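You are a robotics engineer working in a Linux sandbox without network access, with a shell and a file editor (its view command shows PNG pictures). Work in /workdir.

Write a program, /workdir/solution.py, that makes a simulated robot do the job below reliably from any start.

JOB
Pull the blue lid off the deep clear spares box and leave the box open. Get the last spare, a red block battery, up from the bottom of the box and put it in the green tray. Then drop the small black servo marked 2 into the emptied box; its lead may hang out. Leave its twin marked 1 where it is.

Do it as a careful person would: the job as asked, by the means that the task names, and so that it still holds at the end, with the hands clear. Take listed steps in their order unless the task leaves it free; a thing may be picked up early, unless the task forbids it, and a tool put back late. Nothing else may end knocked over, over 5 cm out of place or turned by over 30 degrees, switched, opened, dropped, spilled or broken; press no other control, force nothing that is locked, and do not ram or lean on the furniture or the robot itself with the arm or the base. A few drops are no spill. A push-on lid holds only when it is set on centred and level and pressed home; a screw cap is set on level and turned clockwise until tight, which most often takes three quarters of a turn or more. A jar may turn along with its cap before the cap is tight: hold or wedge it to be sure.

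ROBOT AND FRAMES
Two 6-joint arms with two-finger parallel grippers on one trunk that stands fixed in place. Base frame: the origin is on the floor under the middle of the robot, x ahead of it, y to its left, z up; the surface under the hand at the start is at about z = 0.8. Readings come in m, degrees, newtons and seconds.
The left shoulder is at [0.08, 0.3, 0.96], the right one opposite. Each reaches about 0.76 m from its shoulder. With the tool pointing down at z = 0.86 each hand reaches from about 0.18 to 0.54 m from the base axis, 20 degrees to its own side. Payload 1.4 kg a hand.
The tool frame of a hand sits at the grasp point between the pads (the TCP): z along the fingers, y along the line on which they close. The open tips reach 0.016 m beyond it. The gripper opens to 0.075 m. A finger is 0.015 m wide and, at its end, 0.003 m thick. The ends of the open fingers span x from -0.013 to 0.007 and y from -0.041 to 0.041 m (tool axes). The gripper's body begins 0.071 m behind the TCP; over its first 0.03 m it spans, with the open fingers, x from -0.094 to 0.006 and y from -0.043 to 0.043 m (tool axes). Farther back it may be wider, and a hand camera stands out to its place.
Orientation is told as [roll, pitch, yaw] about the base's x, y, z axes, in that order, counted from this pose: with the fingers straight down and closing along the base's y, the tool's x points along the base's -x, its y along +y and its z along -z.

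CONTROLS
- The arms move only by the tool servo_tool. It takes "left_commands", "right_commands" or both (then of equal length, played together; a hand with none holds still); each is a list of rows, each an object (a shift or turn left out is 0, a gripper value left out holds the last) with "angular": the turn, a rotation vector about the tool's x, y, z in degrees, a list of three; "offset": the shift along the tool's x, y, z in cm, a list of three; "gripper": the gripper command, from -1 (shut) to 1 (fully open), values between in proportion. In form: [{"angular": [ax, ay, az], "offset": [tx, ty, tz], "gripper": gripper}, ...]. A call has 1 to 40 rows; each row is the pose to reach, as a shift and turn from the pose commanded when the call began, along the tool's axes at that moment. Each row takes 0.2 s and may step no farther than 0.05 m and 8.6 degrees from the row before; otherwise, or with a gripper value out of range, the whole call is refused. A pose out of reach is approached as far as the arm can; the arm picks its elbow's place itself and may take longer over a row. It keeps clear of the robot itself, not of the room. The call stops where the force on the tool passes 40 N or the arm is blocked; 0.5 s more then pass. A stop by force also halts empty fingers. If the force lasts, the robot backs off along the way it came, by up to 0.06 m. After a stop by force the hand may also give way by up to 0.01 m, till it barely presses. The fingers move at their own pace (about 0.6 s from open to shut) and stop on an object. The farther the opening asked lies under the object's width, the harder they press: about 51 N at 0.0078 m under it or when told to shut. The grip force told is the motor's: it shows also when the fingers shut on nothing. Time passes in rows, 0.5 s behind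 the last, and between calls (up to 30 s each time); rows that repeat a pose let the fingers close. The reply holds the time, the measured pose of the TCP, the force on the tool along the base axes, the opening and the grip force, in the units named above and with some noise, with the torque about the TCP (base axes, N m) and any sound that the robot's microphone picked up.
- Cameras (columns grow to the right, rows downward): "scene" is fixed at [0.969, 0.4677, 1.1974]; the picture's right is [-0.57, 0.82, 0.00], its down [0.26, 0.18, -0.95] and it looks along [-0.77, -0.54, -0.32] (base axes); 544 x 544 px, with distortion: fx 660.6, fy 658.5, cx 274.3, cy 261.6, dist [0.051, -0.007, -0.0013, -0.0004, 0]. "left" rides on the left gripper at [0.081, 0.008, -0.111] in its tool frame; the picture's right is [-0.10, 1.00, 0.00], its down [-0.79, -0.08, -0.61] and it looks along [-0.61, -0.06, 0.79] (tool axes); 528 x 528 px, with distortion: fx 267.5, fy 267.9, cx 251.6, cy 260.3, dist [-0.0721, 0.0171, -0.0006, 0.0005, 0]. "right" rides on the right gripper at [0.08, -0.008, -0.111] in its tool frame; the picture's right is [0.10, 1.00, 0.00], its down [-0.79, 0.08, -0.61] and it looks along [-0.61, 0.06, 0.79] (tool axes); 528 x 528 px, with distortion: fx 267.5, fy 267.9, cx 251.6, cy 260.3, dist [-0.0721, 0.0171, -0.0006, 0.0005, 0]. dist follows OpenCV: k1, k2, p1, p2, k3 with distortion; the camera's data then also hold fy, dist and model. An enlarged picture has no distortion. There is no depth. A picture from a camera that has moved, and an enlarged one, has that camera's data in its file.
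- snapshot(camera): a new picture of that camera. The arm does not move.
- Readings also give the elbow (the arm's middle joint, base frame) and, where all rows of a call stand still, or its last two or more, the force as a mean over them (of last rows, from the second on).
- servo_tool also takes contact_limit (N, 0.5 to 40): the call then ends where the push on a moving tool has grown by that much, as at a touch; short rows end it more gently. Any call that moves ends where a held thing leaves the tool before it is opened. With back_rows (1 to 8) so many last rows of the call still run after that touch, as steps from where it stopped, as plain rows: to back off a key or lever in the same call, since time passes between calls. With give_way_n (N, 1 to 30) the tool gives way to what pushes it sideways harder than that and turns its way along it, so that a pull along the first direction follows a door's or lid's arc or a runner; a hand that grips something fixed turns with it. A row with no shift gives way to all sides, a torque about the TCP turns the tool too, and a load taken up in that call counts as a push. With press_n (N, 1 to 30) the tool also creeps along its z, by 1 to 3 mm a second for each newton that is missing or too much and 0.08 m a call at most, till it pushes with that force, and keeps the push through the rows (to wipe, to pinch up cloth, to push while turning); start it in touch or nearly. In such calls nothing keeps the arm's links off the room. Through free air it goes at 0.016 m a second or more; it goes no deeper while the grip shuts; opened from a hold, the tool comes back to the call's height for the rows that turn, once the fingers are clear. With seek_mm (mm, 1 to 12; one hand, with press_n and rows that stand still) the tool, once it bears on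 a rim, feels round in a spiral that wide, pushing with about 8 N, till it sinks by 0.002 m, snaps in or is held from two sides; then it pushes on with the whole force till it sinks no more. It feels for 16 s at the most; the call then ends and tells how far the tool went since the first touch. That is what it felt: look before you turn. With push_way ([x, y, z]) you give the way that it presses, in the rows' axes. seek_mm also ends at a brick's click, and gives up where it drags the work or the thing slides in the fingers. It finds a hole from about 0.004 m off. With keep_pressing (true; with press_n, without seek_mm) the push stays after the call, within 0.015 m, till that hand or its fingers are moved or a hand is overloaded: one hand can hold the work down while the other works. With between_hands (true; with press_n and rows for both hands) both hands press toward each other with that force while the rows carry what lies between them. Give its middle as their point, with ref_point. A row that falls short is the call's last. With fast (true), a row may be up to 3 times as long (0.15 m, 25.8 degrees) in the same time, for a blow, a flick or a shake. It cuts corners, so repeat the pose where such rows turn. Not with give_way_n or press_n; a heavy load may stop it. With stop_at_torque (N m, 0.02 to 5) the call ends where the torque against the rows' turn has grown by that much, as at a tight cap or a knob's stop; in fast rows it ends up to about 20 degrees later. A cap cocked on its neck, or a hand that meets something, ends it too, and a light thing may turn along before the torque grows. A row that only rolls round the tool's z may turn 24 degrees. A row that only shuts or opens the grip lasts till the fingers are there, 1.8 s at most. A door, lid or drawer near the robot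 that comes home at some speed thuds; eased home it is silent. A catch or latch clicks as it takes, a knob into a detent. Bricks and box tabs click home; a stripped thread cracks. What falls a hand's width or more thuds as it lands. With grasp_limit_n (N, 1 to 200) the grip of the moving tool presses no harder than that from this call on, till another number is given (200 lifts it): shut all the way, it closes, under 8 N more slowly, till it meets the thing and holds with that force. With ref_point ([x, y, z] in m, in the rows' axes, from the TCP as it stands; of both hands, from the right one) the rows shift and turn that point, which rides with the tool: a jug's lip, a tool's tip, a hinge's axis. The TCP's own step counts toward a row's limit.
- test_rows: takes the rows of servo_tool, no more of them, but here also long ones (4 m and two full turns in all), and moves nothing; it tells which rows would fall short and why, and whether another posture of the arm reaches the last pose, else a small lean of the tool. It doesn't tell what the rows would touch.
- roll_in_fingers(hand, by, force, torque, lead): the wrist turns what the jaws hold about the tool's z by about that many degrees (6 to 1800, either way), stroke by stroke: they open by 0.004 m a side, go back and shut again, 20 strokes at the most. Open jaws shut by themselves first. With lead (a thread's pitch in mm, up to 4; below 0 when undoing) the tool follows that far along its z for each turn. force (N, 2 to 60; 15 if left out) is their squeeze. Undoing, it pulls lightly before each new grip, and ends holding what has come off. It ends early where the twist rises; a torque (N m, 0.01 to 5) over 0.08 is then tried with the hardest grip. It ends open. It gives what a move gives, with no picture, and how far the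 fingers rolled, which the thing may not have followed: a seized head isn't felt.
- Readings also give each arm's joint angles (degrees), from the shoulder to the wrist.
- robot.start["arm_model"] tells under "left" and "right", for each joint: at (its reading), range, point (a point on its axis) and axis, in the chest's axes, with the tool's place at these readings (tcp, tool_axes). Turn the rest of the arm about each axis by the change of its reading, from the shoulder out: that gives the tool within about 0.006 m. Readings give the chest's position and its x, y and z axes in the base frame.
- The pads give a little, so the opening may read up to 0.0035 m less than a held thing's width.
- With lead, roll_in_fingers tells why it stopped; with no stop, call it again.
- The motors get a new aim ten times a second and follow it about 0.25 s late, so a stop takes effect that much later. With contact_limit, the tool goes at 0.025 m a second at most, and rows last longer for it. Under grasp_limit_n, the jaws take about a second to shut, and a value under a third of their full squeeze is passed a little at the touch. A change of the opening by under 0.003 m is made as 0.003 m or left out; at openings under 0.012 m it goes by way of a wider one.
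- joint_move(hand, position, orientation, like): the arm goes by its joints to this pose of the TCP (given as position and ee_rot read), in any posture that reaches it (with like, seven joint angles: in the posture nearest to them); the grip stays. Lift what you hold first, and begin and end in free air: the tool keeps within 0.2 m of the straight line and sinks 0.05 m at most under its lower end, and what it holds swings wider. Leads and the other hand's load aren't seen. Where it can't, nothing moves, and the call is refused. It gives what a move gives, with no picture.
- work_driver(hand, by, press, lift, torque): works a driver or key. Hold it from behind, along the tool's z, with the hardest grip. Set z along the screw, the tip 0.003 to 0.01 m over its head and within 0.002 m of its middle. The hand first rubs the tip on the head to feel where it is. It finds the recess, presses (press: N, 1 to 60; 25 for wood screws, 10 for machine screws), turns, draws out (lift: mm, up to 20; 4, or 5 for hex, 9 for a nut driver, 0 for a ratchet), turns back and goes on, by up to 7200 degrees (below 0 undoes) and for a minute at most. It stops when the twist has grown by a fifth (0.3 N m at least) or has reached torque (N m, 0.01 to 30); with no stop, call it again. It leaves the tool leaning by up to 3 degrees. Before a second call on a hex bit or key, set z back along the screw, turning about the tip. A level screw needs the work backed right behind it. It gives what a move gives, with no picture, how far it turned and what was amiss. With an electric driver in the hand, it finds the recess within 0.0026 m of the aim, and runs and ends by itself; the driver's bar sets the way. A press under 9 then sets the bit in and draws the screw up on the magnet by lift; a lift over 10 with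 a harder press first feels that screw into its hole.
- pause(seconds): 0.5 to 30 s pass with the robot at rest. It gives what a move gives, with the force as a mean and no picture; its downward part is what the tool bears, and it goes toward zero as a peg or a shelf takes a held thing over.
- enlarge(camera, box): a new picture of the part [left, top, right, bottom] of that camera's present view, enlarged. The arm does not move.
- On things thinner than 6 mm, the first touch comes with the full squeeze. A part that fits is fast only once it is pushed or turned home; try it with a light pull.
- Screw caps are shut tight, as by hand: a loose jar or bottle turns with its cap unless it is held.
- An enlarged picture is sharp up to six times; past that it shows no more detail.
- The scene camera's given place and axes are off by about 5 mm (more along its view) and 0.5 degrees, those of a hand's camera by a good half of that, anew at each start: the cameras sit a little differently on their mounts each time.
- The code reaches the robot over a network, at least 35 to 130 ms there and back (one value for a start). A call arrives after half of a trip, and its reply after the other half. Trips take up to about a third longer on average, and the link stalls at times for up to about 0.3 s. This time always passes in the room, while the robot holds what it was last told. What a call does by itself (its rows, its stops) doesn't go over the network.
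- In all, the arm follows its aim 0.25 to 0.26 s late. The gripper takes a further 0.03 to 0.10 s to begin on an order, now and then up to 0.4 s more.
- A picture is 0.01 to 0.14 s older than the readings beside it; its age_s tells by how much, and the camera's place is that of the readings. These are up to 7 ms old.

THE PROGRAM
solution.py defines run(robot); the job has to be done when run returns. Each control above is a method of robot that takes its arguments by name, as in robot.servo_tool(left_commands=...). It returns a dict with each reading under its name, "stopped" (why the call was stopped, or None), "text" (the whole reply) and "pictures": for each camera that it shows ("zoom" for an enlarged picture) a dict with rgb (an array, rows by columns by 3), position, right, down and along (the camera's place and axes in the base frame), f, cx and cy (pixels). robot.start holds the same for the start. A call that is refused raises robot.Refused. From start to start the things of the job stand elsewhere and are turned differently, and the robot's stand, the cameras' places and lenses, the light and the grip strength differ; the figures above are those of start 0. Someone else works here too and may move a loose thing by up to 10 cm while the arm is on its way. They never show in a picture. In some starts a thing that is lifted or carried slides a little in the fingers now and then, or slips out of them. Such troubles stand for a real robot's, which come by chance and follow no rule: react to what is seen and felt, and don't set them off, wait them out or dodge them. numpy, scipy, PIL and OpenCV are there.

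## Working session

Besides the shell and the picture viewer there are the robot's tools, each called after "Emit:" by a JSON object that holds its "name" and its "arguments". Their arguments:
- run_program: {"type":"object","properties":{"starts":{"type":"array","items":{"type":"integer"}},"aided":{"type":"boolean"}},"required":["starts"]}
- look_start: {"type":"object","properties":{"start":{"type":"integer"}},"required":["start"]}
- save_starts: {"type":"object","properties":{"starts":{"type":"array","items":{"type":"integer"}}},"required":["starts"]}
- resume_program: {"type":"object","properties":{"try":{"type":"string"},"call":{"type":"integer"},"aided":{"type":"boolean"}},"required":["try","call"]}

Start 0 reads:
time: 0.0
left_position: [0.3989, 0.2999, 0.8859]
left_ee_rot: [0.4, -0.7, -0.6]
left_force: [-0.2, -0.3, 0.5]
left_wrist_torque: [-0.02, -0.02, 0.0]
left_opening: 0.0749
left_gripper_force: 0.0
left_joint angles: [0.3, 26.5, 0.0, 93.3, 59.5, 90.4, -0.3]
left_elbow: [0.1979, 0.2989, 1.1959]
right_position: [0.397, -0.3026, 0.8847]
right_ee_rot: [-0.3, 0.0, 0.2]
right_force: [-0.1, 0.5, 0.8]
right_wrist_torque: [-0.03, 0.04, 0.01]
right_opening: 0.0749
right_gripper_force: 0.0
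right_joint angles: [-0.3, 26.7, 0.0, 93.4, 59.9, 90.3, -0.4]
right_elbow: [0.199, -0.301, 1.196]
chest position: [0.0001, -0.0001, 0.96]
chest axes: [[1.0, 0.0, 0.0], [0.0, 1.0, 0.0], [0.0, 0.0, 1.0]]
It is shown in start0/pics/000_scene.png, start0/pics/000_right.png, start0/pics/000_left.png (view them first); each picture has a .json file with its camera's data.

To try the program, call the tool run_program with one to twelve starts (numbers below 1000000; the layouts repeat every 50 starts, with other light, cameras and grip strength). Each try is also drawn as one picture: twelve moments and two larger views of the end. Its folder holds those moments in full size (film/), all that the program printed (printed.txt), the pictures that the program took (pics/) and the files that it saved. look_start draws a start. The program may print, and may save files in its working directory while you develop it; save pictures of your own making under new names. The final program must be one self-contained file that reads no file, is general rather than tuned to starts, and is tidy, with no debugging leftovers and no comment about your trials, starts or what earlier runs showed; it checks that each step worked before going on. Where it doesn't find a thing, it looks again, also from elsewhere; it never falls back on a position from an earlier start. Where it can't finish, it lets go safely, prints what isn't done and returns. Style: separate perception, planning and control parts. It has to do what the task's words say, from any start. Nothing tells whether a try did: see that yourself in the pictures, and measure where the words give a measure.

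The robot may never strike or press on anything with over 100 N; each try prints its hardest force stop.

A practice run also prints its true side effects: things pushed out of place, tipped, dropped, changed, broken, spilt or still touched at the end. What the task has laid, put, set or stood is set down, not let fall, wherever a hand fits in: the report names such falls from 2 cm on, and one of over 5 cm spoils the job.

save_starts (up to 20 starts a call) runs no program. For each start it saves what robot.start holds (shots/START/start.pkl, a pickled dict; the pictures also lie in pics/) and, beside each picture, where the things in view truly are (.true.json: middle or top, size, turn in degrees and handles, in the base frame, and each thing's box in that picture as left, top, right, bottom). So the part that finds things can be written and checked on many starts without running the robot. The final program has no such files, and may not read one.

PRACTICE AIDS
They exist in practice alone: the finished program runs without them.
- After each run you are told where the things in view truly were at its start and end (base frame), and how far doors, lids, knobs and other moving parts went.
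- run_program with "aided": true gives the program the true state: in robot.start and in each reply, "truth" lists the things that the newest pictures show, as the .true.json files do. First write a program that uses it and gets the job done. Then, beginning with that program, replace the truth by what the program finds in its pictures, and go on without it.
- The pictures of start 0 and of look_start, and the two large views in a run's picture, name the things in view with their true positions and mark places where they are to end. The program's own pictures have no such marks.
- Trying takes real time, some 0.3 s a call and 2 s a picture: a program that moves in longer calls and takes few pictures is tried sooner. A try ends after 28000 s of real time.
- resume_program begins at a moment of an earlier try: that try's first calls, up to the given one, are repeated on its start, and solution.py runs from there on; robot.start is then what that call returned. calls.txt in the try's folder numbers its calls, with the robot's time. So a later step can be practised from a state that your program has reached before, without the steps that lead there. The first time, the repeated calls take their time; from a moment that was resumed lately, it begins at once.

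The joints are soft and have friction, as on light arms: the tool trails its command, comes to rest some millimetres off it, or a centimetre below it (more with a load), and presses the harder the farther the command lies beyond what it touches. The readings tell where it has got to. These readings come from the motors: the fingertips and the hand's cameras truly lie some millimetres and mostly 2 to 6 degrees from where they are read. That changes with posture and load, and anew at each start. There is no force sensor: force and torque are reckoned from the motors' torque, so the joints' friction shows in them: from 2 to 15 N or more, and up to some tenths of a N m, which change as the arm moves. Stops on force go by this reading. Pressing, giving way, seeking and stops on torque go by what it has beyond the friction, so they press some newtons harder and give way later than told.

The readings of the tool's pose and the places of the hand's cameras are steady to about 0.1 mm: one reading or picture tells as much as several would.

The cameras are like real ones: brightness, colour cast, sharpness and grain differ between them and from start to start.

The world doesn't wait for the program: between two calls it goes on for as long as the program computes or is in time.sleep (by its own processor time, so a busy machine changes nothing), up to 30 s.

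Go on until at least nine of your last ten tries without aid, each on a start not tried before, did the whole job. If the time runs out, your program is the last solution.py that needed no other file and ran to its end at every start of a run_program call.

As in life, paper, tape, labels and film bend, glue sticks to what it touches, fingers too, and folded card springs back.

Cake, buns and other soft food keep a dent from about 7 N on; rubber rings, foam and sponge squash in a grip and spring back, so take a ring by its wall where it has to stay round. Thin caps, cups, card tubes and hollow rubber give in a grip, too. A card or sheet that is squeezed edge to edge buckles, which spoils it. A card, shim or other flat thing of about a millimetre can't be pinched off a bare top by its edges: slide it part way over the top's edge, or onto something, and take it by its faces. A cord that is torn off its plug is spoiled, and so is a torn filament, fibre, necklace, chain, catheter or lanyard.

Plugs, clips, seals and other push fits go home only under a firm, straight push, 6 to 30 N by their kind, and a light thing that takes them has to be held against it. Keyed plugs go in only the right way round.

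```bash
cd /workdir; ls -laR . | head -50; for f in start0/pics/*.json; do echo $f; cat $f; echo; done; nproc; free -g; python3 -V; pip list 2>/dev/null
```

```text
.:
total 16
drwxr-xr-x  4 agent agent 4096 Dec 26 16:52 .
drwxr-xr-x 22 root  root  4096 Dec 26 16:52 ..
drwxr-xr-x  2 agent agent 4096 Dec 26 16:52 pics
drwxr-xr-x  3 agent agent 4096 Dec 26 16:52 start0

./pics:
total 8
drwxr-xr-x 2 agent agent 4096 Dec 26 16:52 .
drwxr-xr-x 4 agent agent 4096 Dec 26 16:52 ..

./start0:
total 12
drwxr-xr-x 3 agent agent 4096 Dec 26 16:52 .
drwxr-xr-x 4 agent agent 4096 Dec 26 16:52 ..
drwxr-xr-x 2 agent agent 4096 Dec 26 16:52 pics

./start0/pics:
total 1152
drwxr-xr-x 2 agent agent   4096 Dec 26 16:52 .
drwxr-xr-x 3 agent agent   4096 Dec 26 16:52 ..
-rw-r--r-- 1 agent agent    276 Jan  1  1970 000_left.json
-rw-r--r-- 1 agent agent 352075 Jan  1  1970 000_left.png
-rw-r--r-- 1 agent agent    278 Jan  1  1970 000_right.json
-rw-r--r-- 1 agent agent 325627 Jan  1  1970 000_right.png
-rw-r--r-- 1 agent agent    273 Jan  1  1970 000_scene.json
-rw-r--r-- 1 agent agent 478791 Jan  1  1970 000_scene.png
start0/pics/000_left.json
{"position": [0.3176, 0.3085, 0.9957], "right": [0.1086, 0.9941, 0.0083], "down": [0.78, -0.0903, 0.6193], "along": [0.6163, -0.0608, -0.7852], "f": 267.5, "cx": 251.6, "cy": 260.3, "fy": 267.9, "dist": [-0.0721, 0.0171, -0.0006, 0.0005, 0], "model": "radial", "age_s": 0.026}
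start0/pics/000_right.json
{"position": [0.3169, -0.3107, 0.9966], "right": [-0.099, 0.9951, -0.0053], "down": [0.7875, 0.0816, 0.6109], "along": [0.6083, 0.0563, -0.7917], "f": 267.5, "cx": 251.6, "cy": 260.3, "fy": 267.9, "dist": [-0.0721, 0.0171, -0.0006, 0.0005, 0], "model": "radial", "age_s": 0.044}
start0/pics/000_scene.json
{"position": [0.969, 0.4677, 1.1974], "right": [-0.575, 0.8181, 0.0], "down": [0.2629, 0.1847, -0.947], "along": [-0.7748, -0.5445, -0.3213], "f": 660.6, "cx": 274.3, "cy": 261.6, "fy": 658.5, "dist": [0.051, -0.007, -0.0013, -0.0004, 0], "model": "radial", "age_s": 0.043}
2
               total        used        free      shared  buff/cache   available
Mem:               3           0           3           0           0           3
Swap:              0           0           0
Python 3.13.15
```

View /workdir/start0/pics/000_scene.png

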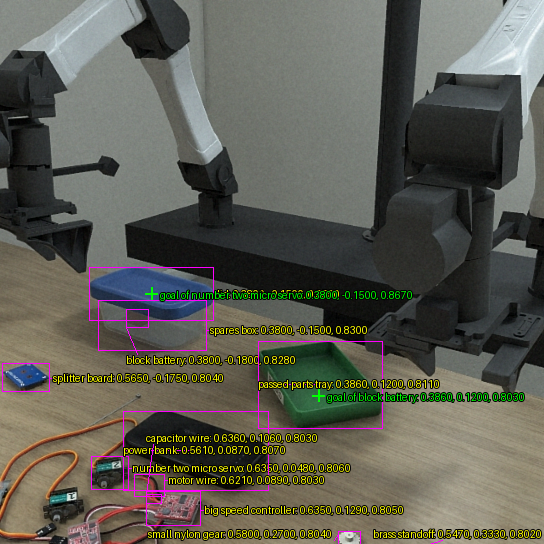

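View /workdir/start0/pics/000_right.png

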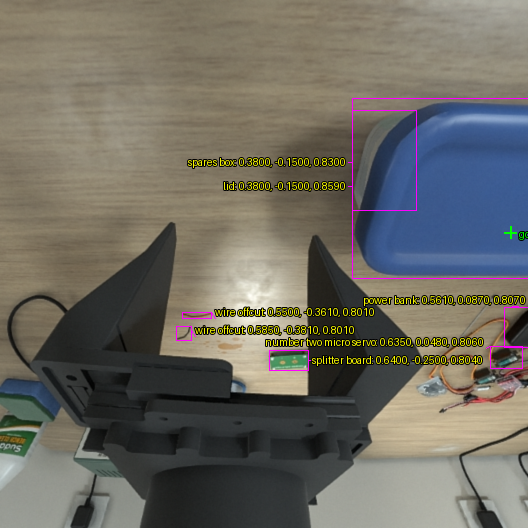

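View /workdir/start0/pics/000_left.png

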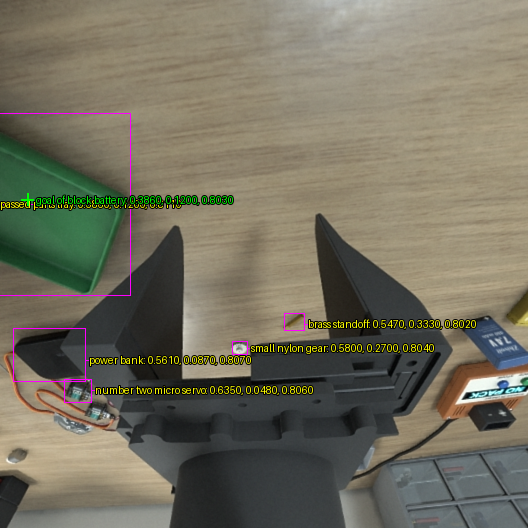

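Emit:
{"name": "save_starts", "arguments": {"starts": [0,1,2,3,4,5,6,7,8,9,10,11,12,13,14,15,16,17,18,19]}}

```text
shots/0: start.pkl, pics/000_scene.true.json, pics/000_right.true.json, pics/000_left.true.json
shots/1: start.pkl, pics/000_scene.true.json, pics/000_right.true.json, pics/000_left.true.json
shots/2: start.pkl, pics/000_scene.true.json, pics/000_right.true.json, pics/000_left.true.json
shots/3: start.pkl, pics/000_scene.true.json, pics/000_right.true.json, pics/000_left.true.json
shots/4: start.pkl, pics/000_scene.true.json, pics/000_right.true.json, pics/000_left.true.json
shots/5: start.pkl, pics/000_scene.true.json, pics/000_right.true.json, pics/000_left.true.json
shots/6: start.pkl, pics/000_scene.true.json, pics/000_right.true.json, pics/000_left.true.json
shots/7: start.pkl, pics/000_scene.true.json, pics/000_right.true.json, pics/000_left.true.json
shots/8: start.pkl, pics/000_scene.true.json, pics/000_right.true.json, pics/000_left.true.json
shots/9: start.pkl, pics/000_scene.true.json, pics/000_right.true.json, pics/000_left.true.json
shots/10: start.pkl, pics/000_scene.true.json, pics/000_right.true.json, pics/000_left.true.json
shots/11: start.pkl, pics/000_scene.true.json, pics/000_right.true.json, pics/000_left.true.json
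shots/12: start.pkl, pics/000_scene.true.json, pics/000_right.true.json, pics/000_left.true.json
shots/13: start.pkl, pics/000_scene.true.json, pics/000_right.true.json, pics/000_left.true.json
shots/14: start.pkl, pics/000_scene.true.json, pics/000_right.true.json, pics/000_left.true.json
shots/15: start.pkl, pics/000_scene.true.json, pics/000_right.true.json, pics/000_left.true.json
shots/16: start.pkl, pics/000_scene.true.json, pics/000_right.true.json, pics/000_left.true.json
shots/17: start.pkl, pics/000_scene.true.json, pics/000_right.true.json, pics/000_left.true.json
shots/18: start.pkl, pics/000_scene.true.json, pics/000_right.true.json, pics/000_left.true.json
shots/19: start.pkl, pics/000_scene.true.json, pics/000_right.true.json, pics/000_left.true.json
```

```bash
cd /workdir; mkdir -p tmp; python3 -c "
import pickle,numpy as np,cv2,json
for g in range(2):
  ims=[]
  for s in range(g*9,g*9+9):
    d=pickle.load(open(f'shots/{s}/start.pkl','rb'))
    im=d['pictures']['scene']['rgb'][:,:,::-1].copy()
    cv2.putText(im,str(s),(10,30),0,1,(0,255,255),2)
    ims.append(im)
  cv2.imwrite(f'tmp/scenes{g}.png',np.vstack([np.hstack(ims[i*3:i*3+3]) for i in range(3)]))
for s in range(20):
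    d=pickle.load(open(f'shots/{s}/start.pkl','rb'))
    T={}
    for c in ['scene','left','right']:
        for t in json.load(open(f'shots/{s}/pics/000_{c}.true.json'))['things']:
            if 'centre' in t: T[t['name']]=t
    print(s, d['pictures']['scene']['position'], d['pictures']['scene']['along'], d['left_position'], d['right_position'])
    for n in T:
        if any(k in n for k in ['box','battery','tray','servo','lid']): print('    ',n,T[n]['centre'],T[n].get('size'),T[n].get('yaw'),T[n].get('tilt'))
    print('    others',[n for n in T if not any(k in n for k in ['box','battery','tray','servo','lid'])])
"
```

```text
0 [0.969  0.4677 1.1974] [-0.7748 -0.5445 -0.3213] [0.3989, 0.2999, 0.8859] [0.397, -0.3026, 0.8847]
     spares box [0.38, -0.15, 0.83] [0.162, 0.09, 0.061] -90.0 0
     block battery [0.38, -0.18, 0.828] [0.026, 0.018, 0.048] -90.0 0
     number two micro servo [0.635, 0.048, 0.806] [0.032, 0.012, 0.028] -39.0 90
     lid [0.38, -0.15, 0.859] [0.17, 0.098, 0.017] -90.0 0
     passed parts tray [0.386, 0.12, 0.811] [0.15, 0.1, 0.022] 52.0 0
    others ['brass standoff', 'wire offcut', 'small nylon gear', 'splitter board', 'power bank', 'big speed controller', 'motor wire', 'capacitor wire']
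1 [ 1.0832 -0.4613  1.1253] [-0.8454  0.4905 -0.2112] [0.3948, 0.3025, 0.886] [0.3075, -0.3022, 0.8846]
     spares box [0.43, -0.2, 0.83] [0.162, 0.09, 0.061] -90.0 0
     block battery [0.43, -0.23, 0.828] [0.026, 0.018, 0.048] -90.0 0
     number two micro servo [0.685, -0.002, 0.806] [0.032, 0.012, 0.028] -39.0 90
     lid [0.43, -0.2, 0.859] [0.17, 0.098, 0.017] -90.0 0
     passed parts tray [0.445, 0.119, 0.811] [0.15, 0.1, 0.022] 142.0 0
     servo holder [0.635, 0.36, 0.808] [0.068, 0.052, 0.016] -90.0 0
     battery pack [0.608, 0.558, 0.807] [0.031, 0.015, 0.058] -104.0 90
    others ['brass standoff', 'small nylon gear', 'splitter board', 'power bank', 'big speed controller', 'sweep button', 'cable tie']
2 [1.1337 0.1724 1.3873] [-0.7833 -0.2477 -0.5702] [0.3976, 0.302, 0.8843] [0.3956, -0.2997, 0.8845]
     spares box [0.48, -0.15, 0.83] [0.162, 0.09, 0.061] -90.0 0
     block battery [0.48, -0.18, 0.828] [0.026, 0.018, 0.048] -90.0 0
     number two micro servo [0.735, 0.048, 0.806] [0.032, 0.012, 0.028] -39.0 90
     lid [0.48, -0.15, 0.859] [0.17, 0.098, 0.017] -90.0 0
     passed parts tray [0.405, 0.061, 0.811] [0.15, 0.1, 0.022] -113.0 0
     battery pack [0.685, 0.55, 0.829] [0.031, 0.015, 0.058] -80.0 0
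    others ['brass standoff', 'wire offcut', 'small nylon gear', 'splitter board', 'power bank', 'cable tie', 'big speed controller']
3 [ 1.0204 -0.4288  1.1201] [-0.838   0.5064 -0.2034] [0.3966, 0.3024, 0.8857] [0.3987, -0.3033, 0.8851]
     spares box [0.38, -0.15, 0.83] [0.162, 0.09, 0.061] -90.0 0
     block battery [0.38, -0.18, 0.828] [0.026, 0.018, 0.048] -90.0 0
     number two micro servo [0.635, 0.048, 0.806] [0.032, 0.012, 0.028] -39.0 90
     lid [0.38, -0.15, 0.859] [0.17, 0.098, 0.017] -90.0 0
     servo holder [0.585, 0.41, 0.808] [0.068, 0.052, 0.016] -90.0 0
     passed parts tray [0.336, 0.088, 0.811] [0.15, 0.1, 0.022] -179.0 0
     battery pack [0.585, 0.55, 0.829] [0.031, 0.015, 0.058] -80.0 0
    others ['brass standoff', 'wire offcut', 'small nylon gear', 'splitter board', 'power bank', 'big speed controller']
4 [ 0.5048 -0.7835  1.1233] [-0.1193  0.976  -0.1822] [0.3963, 0.3003, 0.8867] [0.3079, -0.3001, 0.8841]
     spares box [0.43, -0.2, 0.83] [0.162, 0.09, 0.061] -90.0 0
     block battery [0.43, -0.23, 0.828] [0.026, 0.018, 0.048] -90.0 0
     number two micro servo [0.685, -0.002, 0.806] [0.032, 0.012, 0.028] -39.0 90
     lid [0.43, -0.2, 0.859] [0.17, 0.098, 0.017] -90.0 0
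     servo holder [0.635, 0.36, 0.808] [0.068, 0.052, 0.016] -90.0 0
     passed parts tray [0.485, 0.043, 0.811] [0.15, 0.1, 0.022] -74.0 0
     battery pack [0.608, 0.558, 0.807] [0.031, 0.015, 0.058] -104.0 90
    others ['brass standoff', 'small nylon gear', 'splitter board', 'power bank', 'big speed controller', 'sweep button', 'cable tie']
5 [0.9941 0.5154 1.1638] [-0.7356 -0.6261 -0.2584] [0.3967, 0.3025, 0.8864] [0.3072, -0.3002, 0.8844]
     spares box [0.43, -0.2, 0.83] [0.162, 0.09, 0.061] -90.0 0
     block battery [0.43, -0.23, 0.828] [0.026, 0.018, 0.048] -90.0 0
     number two micro servo [0.685, -0.002, 0.806] [0.032, 0.012, 0.028] -39.0 90
     lid [0.43, -0.2, 0.859] [0.17, 0.098, 0.017] -90.0 0
     servo holder [0.635, 0.36, 0.808] [0.068, 0.052, 0.016] -90.0 0
     passed parts tray [0.377, 0.026, 0.811] [0.15, 0.1, 0.022] 50.0 0
     battery pack [0.608, 0.558, 0.807] [0.031, 0.015, 0.058] -104.0 90
    others ['brass standoff', 'small nylon gear', 'splitter board', 'power bank', 'big speed controller', 'sweep button', 'cable tie']
6 [ 0.9919 -0.4545  1.1778] [-0.7923  0.5421 -0.2799] [0.395, 0.2994, 0.887] [0.3968, -0.3025, 0.8843]
     spares box [0.38, -0.15, 0.83] [0.162, 0.09, 0.061] -90.0 0
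     block battery [0.38, -0.18, 0.828] [0.026, 0.018, 0.048] -90.0 0
     number two micro servo [0.635, 0.048, 0.806] [0.032, 0.012, 0.028] -39.0 90
     lid [0.38, -0.15, 0.859] [0.17, 0.098, 0.017] -90.0 0
     servo holder [0.585, 0.41, 0.808] [0.068, 0.052, 0.016] -90.0 0
     passed parts tray [0.293, 0.039, 0.811] [0.15, 0.1, 0.022] 82.0 0
    others ['brass standoff', 'wire offcut', 'small nylon gear', 'splitter board', 'power bank', 'big speed controller', 'soldering iron', 'motor wire']
7 [0.3502 0.779  1.1254] [ 0.0589 -0.9746 -0.2162] [0.3971, 0.3014, 0.8856] [0.3978, -0.2994, 0.8846]
     spares box [0.38, -0.15, 0.83] [0.162, 0.09, 0.061] -90.0 0
     block battery [0.38, -0.18, 0.828] [0.026, 0.018, 0.048] -90.0 0
     number two micro servo [0.635, 0.048, 0.806] [0.032, 0.012, 0.028] -39.0 90
     lid [0.38, -0.15, 0.859] [0.17, 0.098, 0.017] -90.0 0
     servo holder [0.585, 0.41, 0.808] [0.068, 0.052, 0.016] -90.0 0
     passed parts tray [0.328, 0.035, 0.811] [0.15, 0.1, 0.022] 42.0 0
     battery pack [0.585, 0.55, 0.829] [0.031, 0.015, 0.058] -80.0 0
    others ['brass standoff', 'small nylon gear', 'splitter board', 'power bank', 'big speed controller', 'soldering iron', 'cable tie']
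8 [ 1.1215 -0.4465  1.1215] [-0.8232  0.5344 -0.1916] [0.3972, 0.3024, 0.8853] [0.3974, -0.3, 0.8845]
     spares box [0.48, -0.1, 0.83] [0.162, 0.09, 0.061] -90.0 0
     block battery [0.48, -0.13, 0.828] [0.026, 0.018, 0.048] -90.0 0
     number two micro servo [0.735, 0.098, 0.806] [0.032, 0.012, 0.028] -39.0 90
     passed parts tray [0.486, 0.127, 0.811] [0.15, 0.1, 0.022] -99.0 0
     lid [0.48, -0.1, 0.859] [0.17, 0.098, 0.017] -90.0 0
    others ['wire offcut', 'brass standoff', 'small nylon gear', 'power bank', 'splitter board', 'big speed controller', 'motor wire']
9 [ 1.0174 -0.4323  1.1149] [-0.8342  0.5155 -0.1956] [0.3964, 0.3028, 0.8866] [0.3973, -0.2994, 0.8843]
     spares box [0.38, -0.15, 0.83] [0.162, 0.09, 0.061] -90.0 0
     block battery [0.38, -0.18, 0.828] [0.026, 0.018, 0.048] -90.0 0
     number two micro servo [0.635, 0.048, 0.806] [0.032, 0.012, 0.028] -39.0 90
     lid [0.38, -0.15, 0.859] [0.17, 0.098, 0.017] -90.0 0
     servo holder [0.585, 0.41, 0.808] [0.068, 0.052, 0.016] -90.0 0
     passed parts tray [0.377, 0.021, 0.811] [0.15, 0.1, 0.022] 160.0 0
     battery pack [0.585, 0.55, 0.829] [0.031, 0.015, 0.058] -80.0 0
    others ['brass standoff', 'wire offcut', 'small nylon gear', 'splitter board', 'power bank', 'big speed controller', 'cable tie']
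10 [1.0903 0.4306 1.23  ] [-0.8044 -0.4675 -0.3667] [0.3972, 0.3033, 0.8856] [0.3944, -0.2996, 0.8847]
     spares box [0.48, -0.15, 0.83] [0.162, 0.09, 0.061] -90.0 0
     block battery [0.48, -0.18, 0.828] [0.026, 0.018, 0.048] -90.0 0
     number two micro servo [0.735, 0.048, 0.806] [0.032, 0.012, 0.028] -39.0 90
     lid [0.48, -0.15, 0.859] [0.17, 0.098, 0.017] -90.0 0
     passed parts tray [0.423, 0.121, 0.811] [0.15, 0.1, 0.022] 97.0 0
     battery pack [0.685, 0.55, 0.829] [0.031, 0.015, 0.058] -80.0 0
    others ['brass standoff', 'small nylon gear', 'splitter board', 'power bank', 'cable tie', 'big speed controller', 'motor wire']
11 [ 0.9962 -0.5621  1.1599] [-0.6971  0.6821 -0.2209] [0.3964, 0.3032, 0.8852] [0.3943, -0.3004, 0.8843]
     spares box [0.43, -0.1, 0.83] [0.162, 0.09, 0.061] -90.0 0
     block battery [0.43, -0.13, 0.828] [0.026, 0.018, 0.048] -90.0 0
     number two micro servo [0.685, 0.098, 0.806] [0.032, 0.012, 0.028] -39.0 90
     passed parts tray [0.494, 0.235, 0.811] [0.15, 0.1, 0.022] -97.0 0
     lid [0.43, -0.1, 0.859] [0.17, 0.098, 0.017] -90.0 0
     servo holder [0.635, 0.46, 0.808] [0.068, 0.052, 0.016] -90.0 0
    others ['wire offcut', 'brass standoff', 'small nylon gear', 'power bank', 'splitter board', 'big speed controller', 'motor wire']
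12 [0.9701 0.5063 1.2174] [-0.7471 -0.5772 -0.3297] [0.3958, 0.297, 0.8867] [0.3973, -0.3024, 0.8846]
     spares box [0.38, -0.15, 0.83] [0.162, 0.09, 0.061] -90.0 0
     block battery [0.38, -0.18, 0.828] [0.026, 0.018, 0.048] -90.0 0
     number two micro servo [0.635, 0.048, 0.806] [0.032, 0.012, 0.028] -39.0 90
     passed parts tray [0.372, 0.195, 0.811] [0.15, 0.1, 0.022] 35.0 0
     lid [0.38, -0.15, 0.859] [0.17, 0.098, 0.017] -90.0 0
    others ['brass standoff', 'wire offcut', 'small nylon gear', 'splitter board', 'power bank', 'big speed controller', 'motor wire', 'capacitor wire']
13 [1.0837 0.3746 1.2292] [-0.8341 -0.4024 -0.3772] [0.3994, 0.3027, 0.8853] [0.3964, -0.3029, 0.8846]
     spares box [0.43, -0.1, 0.83] [0.162, 0.09, 0.061] -90.0 0
     block battery [0.43, -0.13, 0.828] [0.026, 0.018, 0.048] -90.0 0
     number two micro servo [0.685, 0.098, 0.806] [0.032, 0.012, 0.028] -39.0 90
     lid [0.43, -0.1, 0.859] [0.17, 0.098, 0.017] -90.0 0
     passed parts tray [0.446, 0.115, 0.811] [0.15, 0.1, 0.022] 81.0 0
    others ['wire offcut', 'brass standoff', 'small nylon gear', 'power bank', 'splitter board', 'big speed controller', 'motor wire', 'capacitor wire']
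14 [0.8999 0.6211 1.1463] [-0.6279 -0.7417 -0.2357] [0.3937, 0.3023, 0.8889] [0.3971, -0.3028, 0.8846]
     spares box [0.43, -0.15, 0.83] [0.162, 0.09, 0.061] -90.0 0
     block battery [0.43, -0.18, 0.828] [0.026, 0.018, 0.048] -90.0 0
     number two micro servo [0.685, 0.048, 0.806] [0.032, 0.012, 0.028] -39.0 90
     passed parts tray [0.449, 0.2, 0.811] [0.15, 0.1, 0.022] 169.0 0
     lid [0.43, -0.15, 0.859] [0.17, 0.098, 0.017] -90.0 0
     servo holder [0.635, 0.41, 0.808] [0.068, 0.052, 0.016] -90.0 0
    others ['brass standoff', 'wire offcut', 'small nylon gear', 'splitter board', 'power bank', 'big speed controller', 'cable tie']
15 [ 1.029  -0.4524  1.1462] [-0.81    0.5437 -0.2198] [0.3986, 0.2972, 0.8858] [0.398, -0.3028, 0.8846]
     spares box [0.38, -0.1, 0.83] [0.162, 0.09, 0.061] -90.0 0
     block battery [0.38, -0.13, 0.828] [0.026, 0.018, 0.048] -90.0 0
     number two micro servo [0.635, 0.098, 0.806] [0.032, 0.012, 0.028] -39.0 90
     passed parts tray [0.359, 0.199, 0.811] [0.15, 0.1, 0.022] -141.0 0
     lid [0.38, -0.1, 0.859] [0.17, 0.098, 0.017] -90.0 0
     servo holder [0.585, 0.46, 0.808] [0.068, 0.052, 0.016] -90.0 0
    others ['wire offcut', 'small nylon gear', 'power bank', 'splitter board', 'big speed controller', 'motor wire', 'capacitor wire']
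16 [ 0.7856 -0.6924  1.1992] [-0.4626  0.8361 -0.295 ] [0.3966, 0.3002, 0.8852] [0.3042, -0.3001, 0.8842]
     spares box [0.43, -0.2, 0.83] [0.162, 0.09, 0.061] -90.0 0
     block battery [0.43, -0.23, 0.828] [0.026, 0.018, 0.048] -90.0 0
     number two micro servo [0.685, -0.002, 0.806] [0.032, 0.012, 0.028] -39.0 90
     lid [0.43, -0.2, 0.859] [0.17, 0.098, 0.017] -90.0 0
     passed parts tray [0.461, 0.08, 0.811] [0.15, 0.1, 0.022] 166.0 0
     servo holder [0.635, 0.36, 0.808] [0.068, 0.052, 0.016] -90.0 0
     battery pack [0.608, 0.558, 0.807] [0.031, 0.015, 0.058] -104.0 90
    others ['brass standoff', 'small nylon gear', 'splitter board', 'power bank', 'big speed controller', 'sweep button', 'cable tie']
17 [ 0.8726 -0.6668  1.1493] [-0.5289  0.8273 -0.1894] [0.3989, 0.3032, 0.8856] [0.3967, -0.3029, 0.8845]
     spares box [0.43, -0.1, 0.83] [0.162, 0.09, 0.061] -90.0 0
     block battery [0.43, -0.13, 0.828] [0.026, 0.018, 0.048] -90.0 0
     number two micro servo [0.685, 0.098, 0.806] [0.032, 0.012, 0.028] -39.0 90
     passed parts tray [0.475, 0.268, 0.811] [0.15, 0.1, 0.022] 83.0 0
     lid [0.43, -0.1, 0.859] [0.17, 0.098, 0.017] -90.0 0
     servo holder [0.635, 0.46, 0.808] [0.068, 0.052, 0.016] -90.0 0
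    others ['wire offcut', 'brass standoff', 'small nylon gear', 'power bank', 'splitter board', 'big speed controller', 'motor wire']
18 [1.0865 0.3497 1.3044] [-0.8131 -0.3669 -0.4519] [0.3975, 0.3031, 0.8859] [0.397, -0.3029, 0.8848]
     spares box [0.43, -0.15, 0.83] [0.162, 0.09, 0.061] -90.0 0
     block battery [0.43, -0.18, 0.828] [0.026, 0.018, 0.048] -90.0 0
     number two micro servo [0.685, 0.048, 0.806] [0.032, 0.012, 0.028] -39.0 90
     passed parts tray [0.376, 0.192, 0.811] [0.15, 0.1, 0.022] 138.0 0
     lid [0.43, -0.15, 0.859] [0.17, 0.098, 0.017] -90.0 0
     servo holder [0.635, 0.41, 0.808] [0.068, 0.052, 0.016] -90.0 0
     battery pack [0.635, 0.55, 0.829] [0.031, 0.015, 0.058] -80.0 0
    others ['brass standoff', 'wire offcut', 'small nylon gear', 'splitter board', 'power bank', 'big speed controller', 'cable tie']
19 [1.0316 0.521  1.2175] [-0.7382 -0.5746 -0.3534] [0.3974, 0.2998, 0.8854] [0.3973, -0.3001, 0.8844]
     spares box [0.48, -0.1, 0.83] [0.162, 0.09, 0.061] -90.0 0
     block battery [0.48, -0.13, 0.828] [0.026, 0.018, 0.048] -90.0 0
     number two micro servo [0.735, 0.098, 0.806] [0.032, 0.012, 0.028] -39.0 90
     passed parts tray [0.533, 0.184, 0.811] [0.15, 0.1, 0.022] -84.0 0
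     lid [0.48, -0.1, 0.859] [0.17, 0.098, 0.017] -90.0 0
     battery lead [0.774, 0.177, 0.802] None None None
     number two servo shaft [0.75, 0.107, 0.806] None None None
    others ['power bank', 'splitter board', 'big speed controller', 'motor wire', 'capacitor wire', 'cable tie']
```

View /workdir/tmp/scenes0.png

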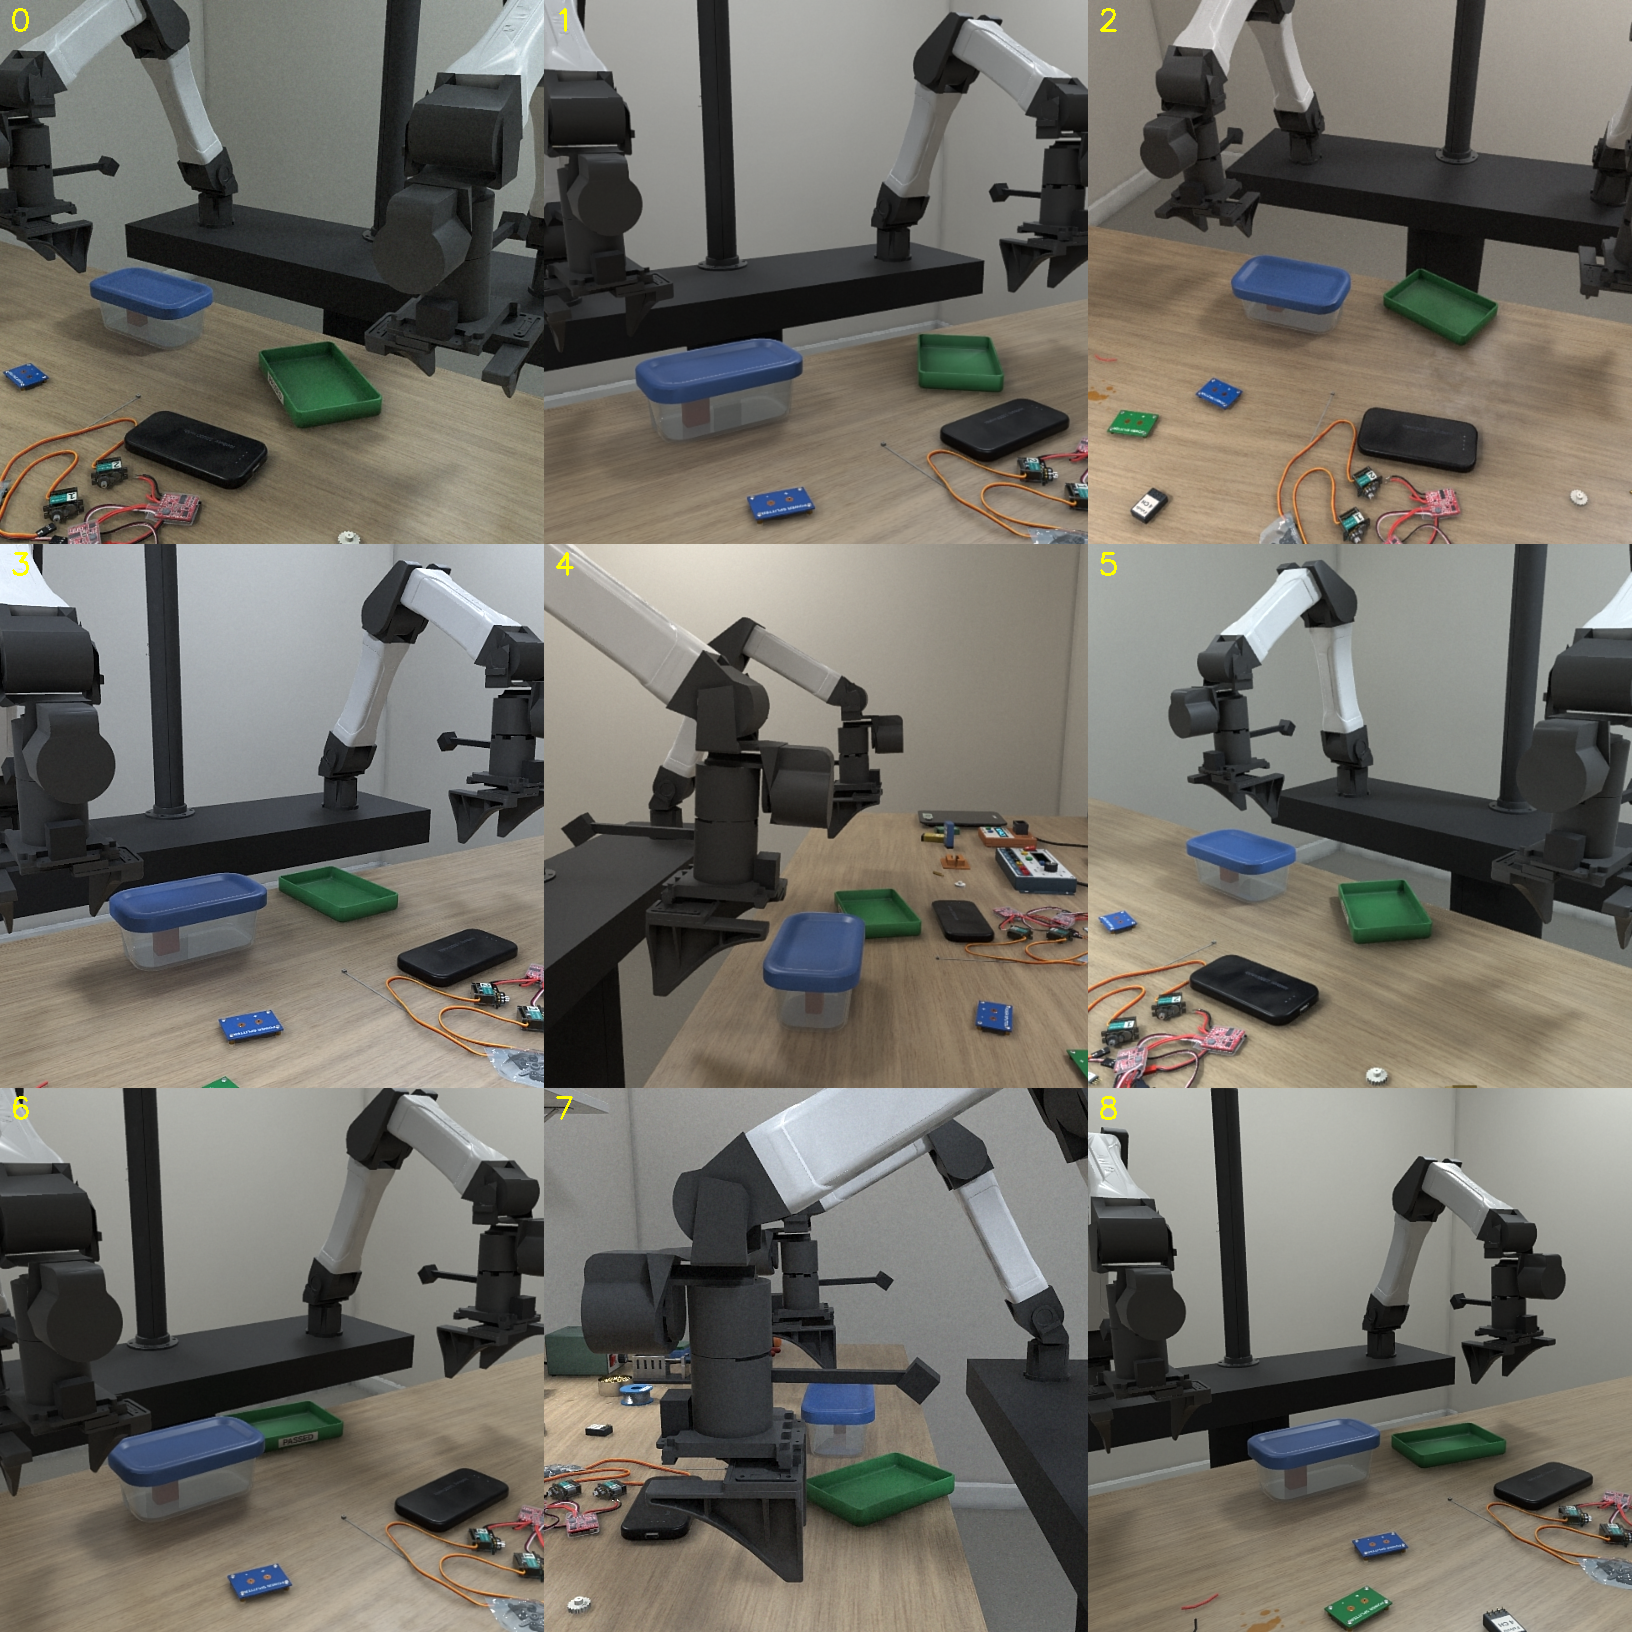

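Emit:
{"name": "save_starts", "arguments": {"starts": [20,21,22,23,24,25,26,27,28,29,30,31,32,33,34,35,36,37,38,39]}}

```text
shots/20: start.pkl, pics/000_scene.true.json, pics/000_right.true.json, pics/000_left.true.json
shots/21: start.pkl, pics/000_scene.true.json, pics/000_right.true.json, pics/000_left.true.json
shots/22: start.pkl, pics/000_scene.true.json, pics/000_right.true.json, pics/000_left.true.json
shots/23: start.pkl, pics/000_scene.true.json, pics/000_right.true.json, pics/000_left.true.json
shots/24: start.pkl, pics/000_scene.true.json, pics/000_right.true.json, pics/000_left.true.json
shots/25: start.pkl, pics/000_scene.true.json, pics/000_right.true.json, pics/000_left.true.json
shots/26: start.pkl, pics/000_scene.true.json, pics/000_right.true.json, pics/000_left.true.json
shots/27: start.pkl, pics/000_scene.true.json, pics/000_right.true.json, pics/000_left.true.json
shots/28: start.pkl, pics/000_scene.true.json, pics/000_right.true.json, pics/000_left.true.json
shots/29: start.pkl, pics/000_scene.true.json, pics/000_right.true.json, pics/000_left.true.json
shots/30: start.pkl, pics/000_scene.true.json, pics/000_right.true.json, pics/000_left.true.json
shots/31: start.pkl, pics/000_scene.true.json, pics/000_right.true.json, pics/000_left.true.json
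shots/32: start.pkl, pics/000_scene.true.json, pics/000_right.true.json, pics/000_left.true.json
shots/33: start.pkl, pics/000_scene.true.json, pics/000_right.true.json, pics/000_left.true.json
shots/34: start.pkl, pics/000_scene.true.json, pics/000_right.true.json, pics/000_left.true.json
shots/35: start.pkl, pics/000_scene.true.json, pics/000_right.true.json, pics/000_left.true.json
shots/36: start.pkl, pics/000_scene.true.json, pics/000_right.true.json, pics/000_left.true.json
shots/37: start.pkl, pics/000_scene.true.json, pics/000_right.true.json, pics/000_left.true.json
shots/38: start.pkl, pics/000_scene.true.json, pics/000_right.true.json, pics/000_left.true.json
shots/39: start.pkl, pics/000_scene.true.json, pics/000_right.true.json, pics/000_left.true.json
```

Emit:
{"name": "save_starts", "arguments": {"starts": [40,41,42,43,44,45,46,47,48,49]}}

```text
shots/40: start.pkl, pics/000_scene.true.json, pics/000_right.true.json, pics/000_left.true.json
shots/41: start.pkl, pics/000_scene.true.json, pics/000_right.true.json, pics/000_left.true.json
shots/42: start.pkl, pics/000_scene.true.json, pics/000_right.true.json, pics/000_left.true.json
shots/43: start.pkl, pics/000_scene.true.json, pics/000_right.true.json, pics/000_left.true.json
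shots/44: start.pkl, pics/000_scene.true.json, pics/000_right.true.json, pics/000_left.true.json
shots/45: start.pkl, pics/000_scene.true.json, pics/000_right.true.json, pics/000_left.true.json
shots/46: start.pkl, pics/000_scene.true.json, pics/000_right.true.json, pics/000_left.true.json
shots/47: start.pkl, pics/000_scene.true.json, pics/000_right.true.json, pics/000_left.true.json
shots/48: start.pkl, pics/000_scene.true.json, pics/000_right.true.json, pics/000_left.true.json
shots/49: start.pkl, pics/000_scene.true.json, pics/000_right.true.json, pics/000_left.true.json
```

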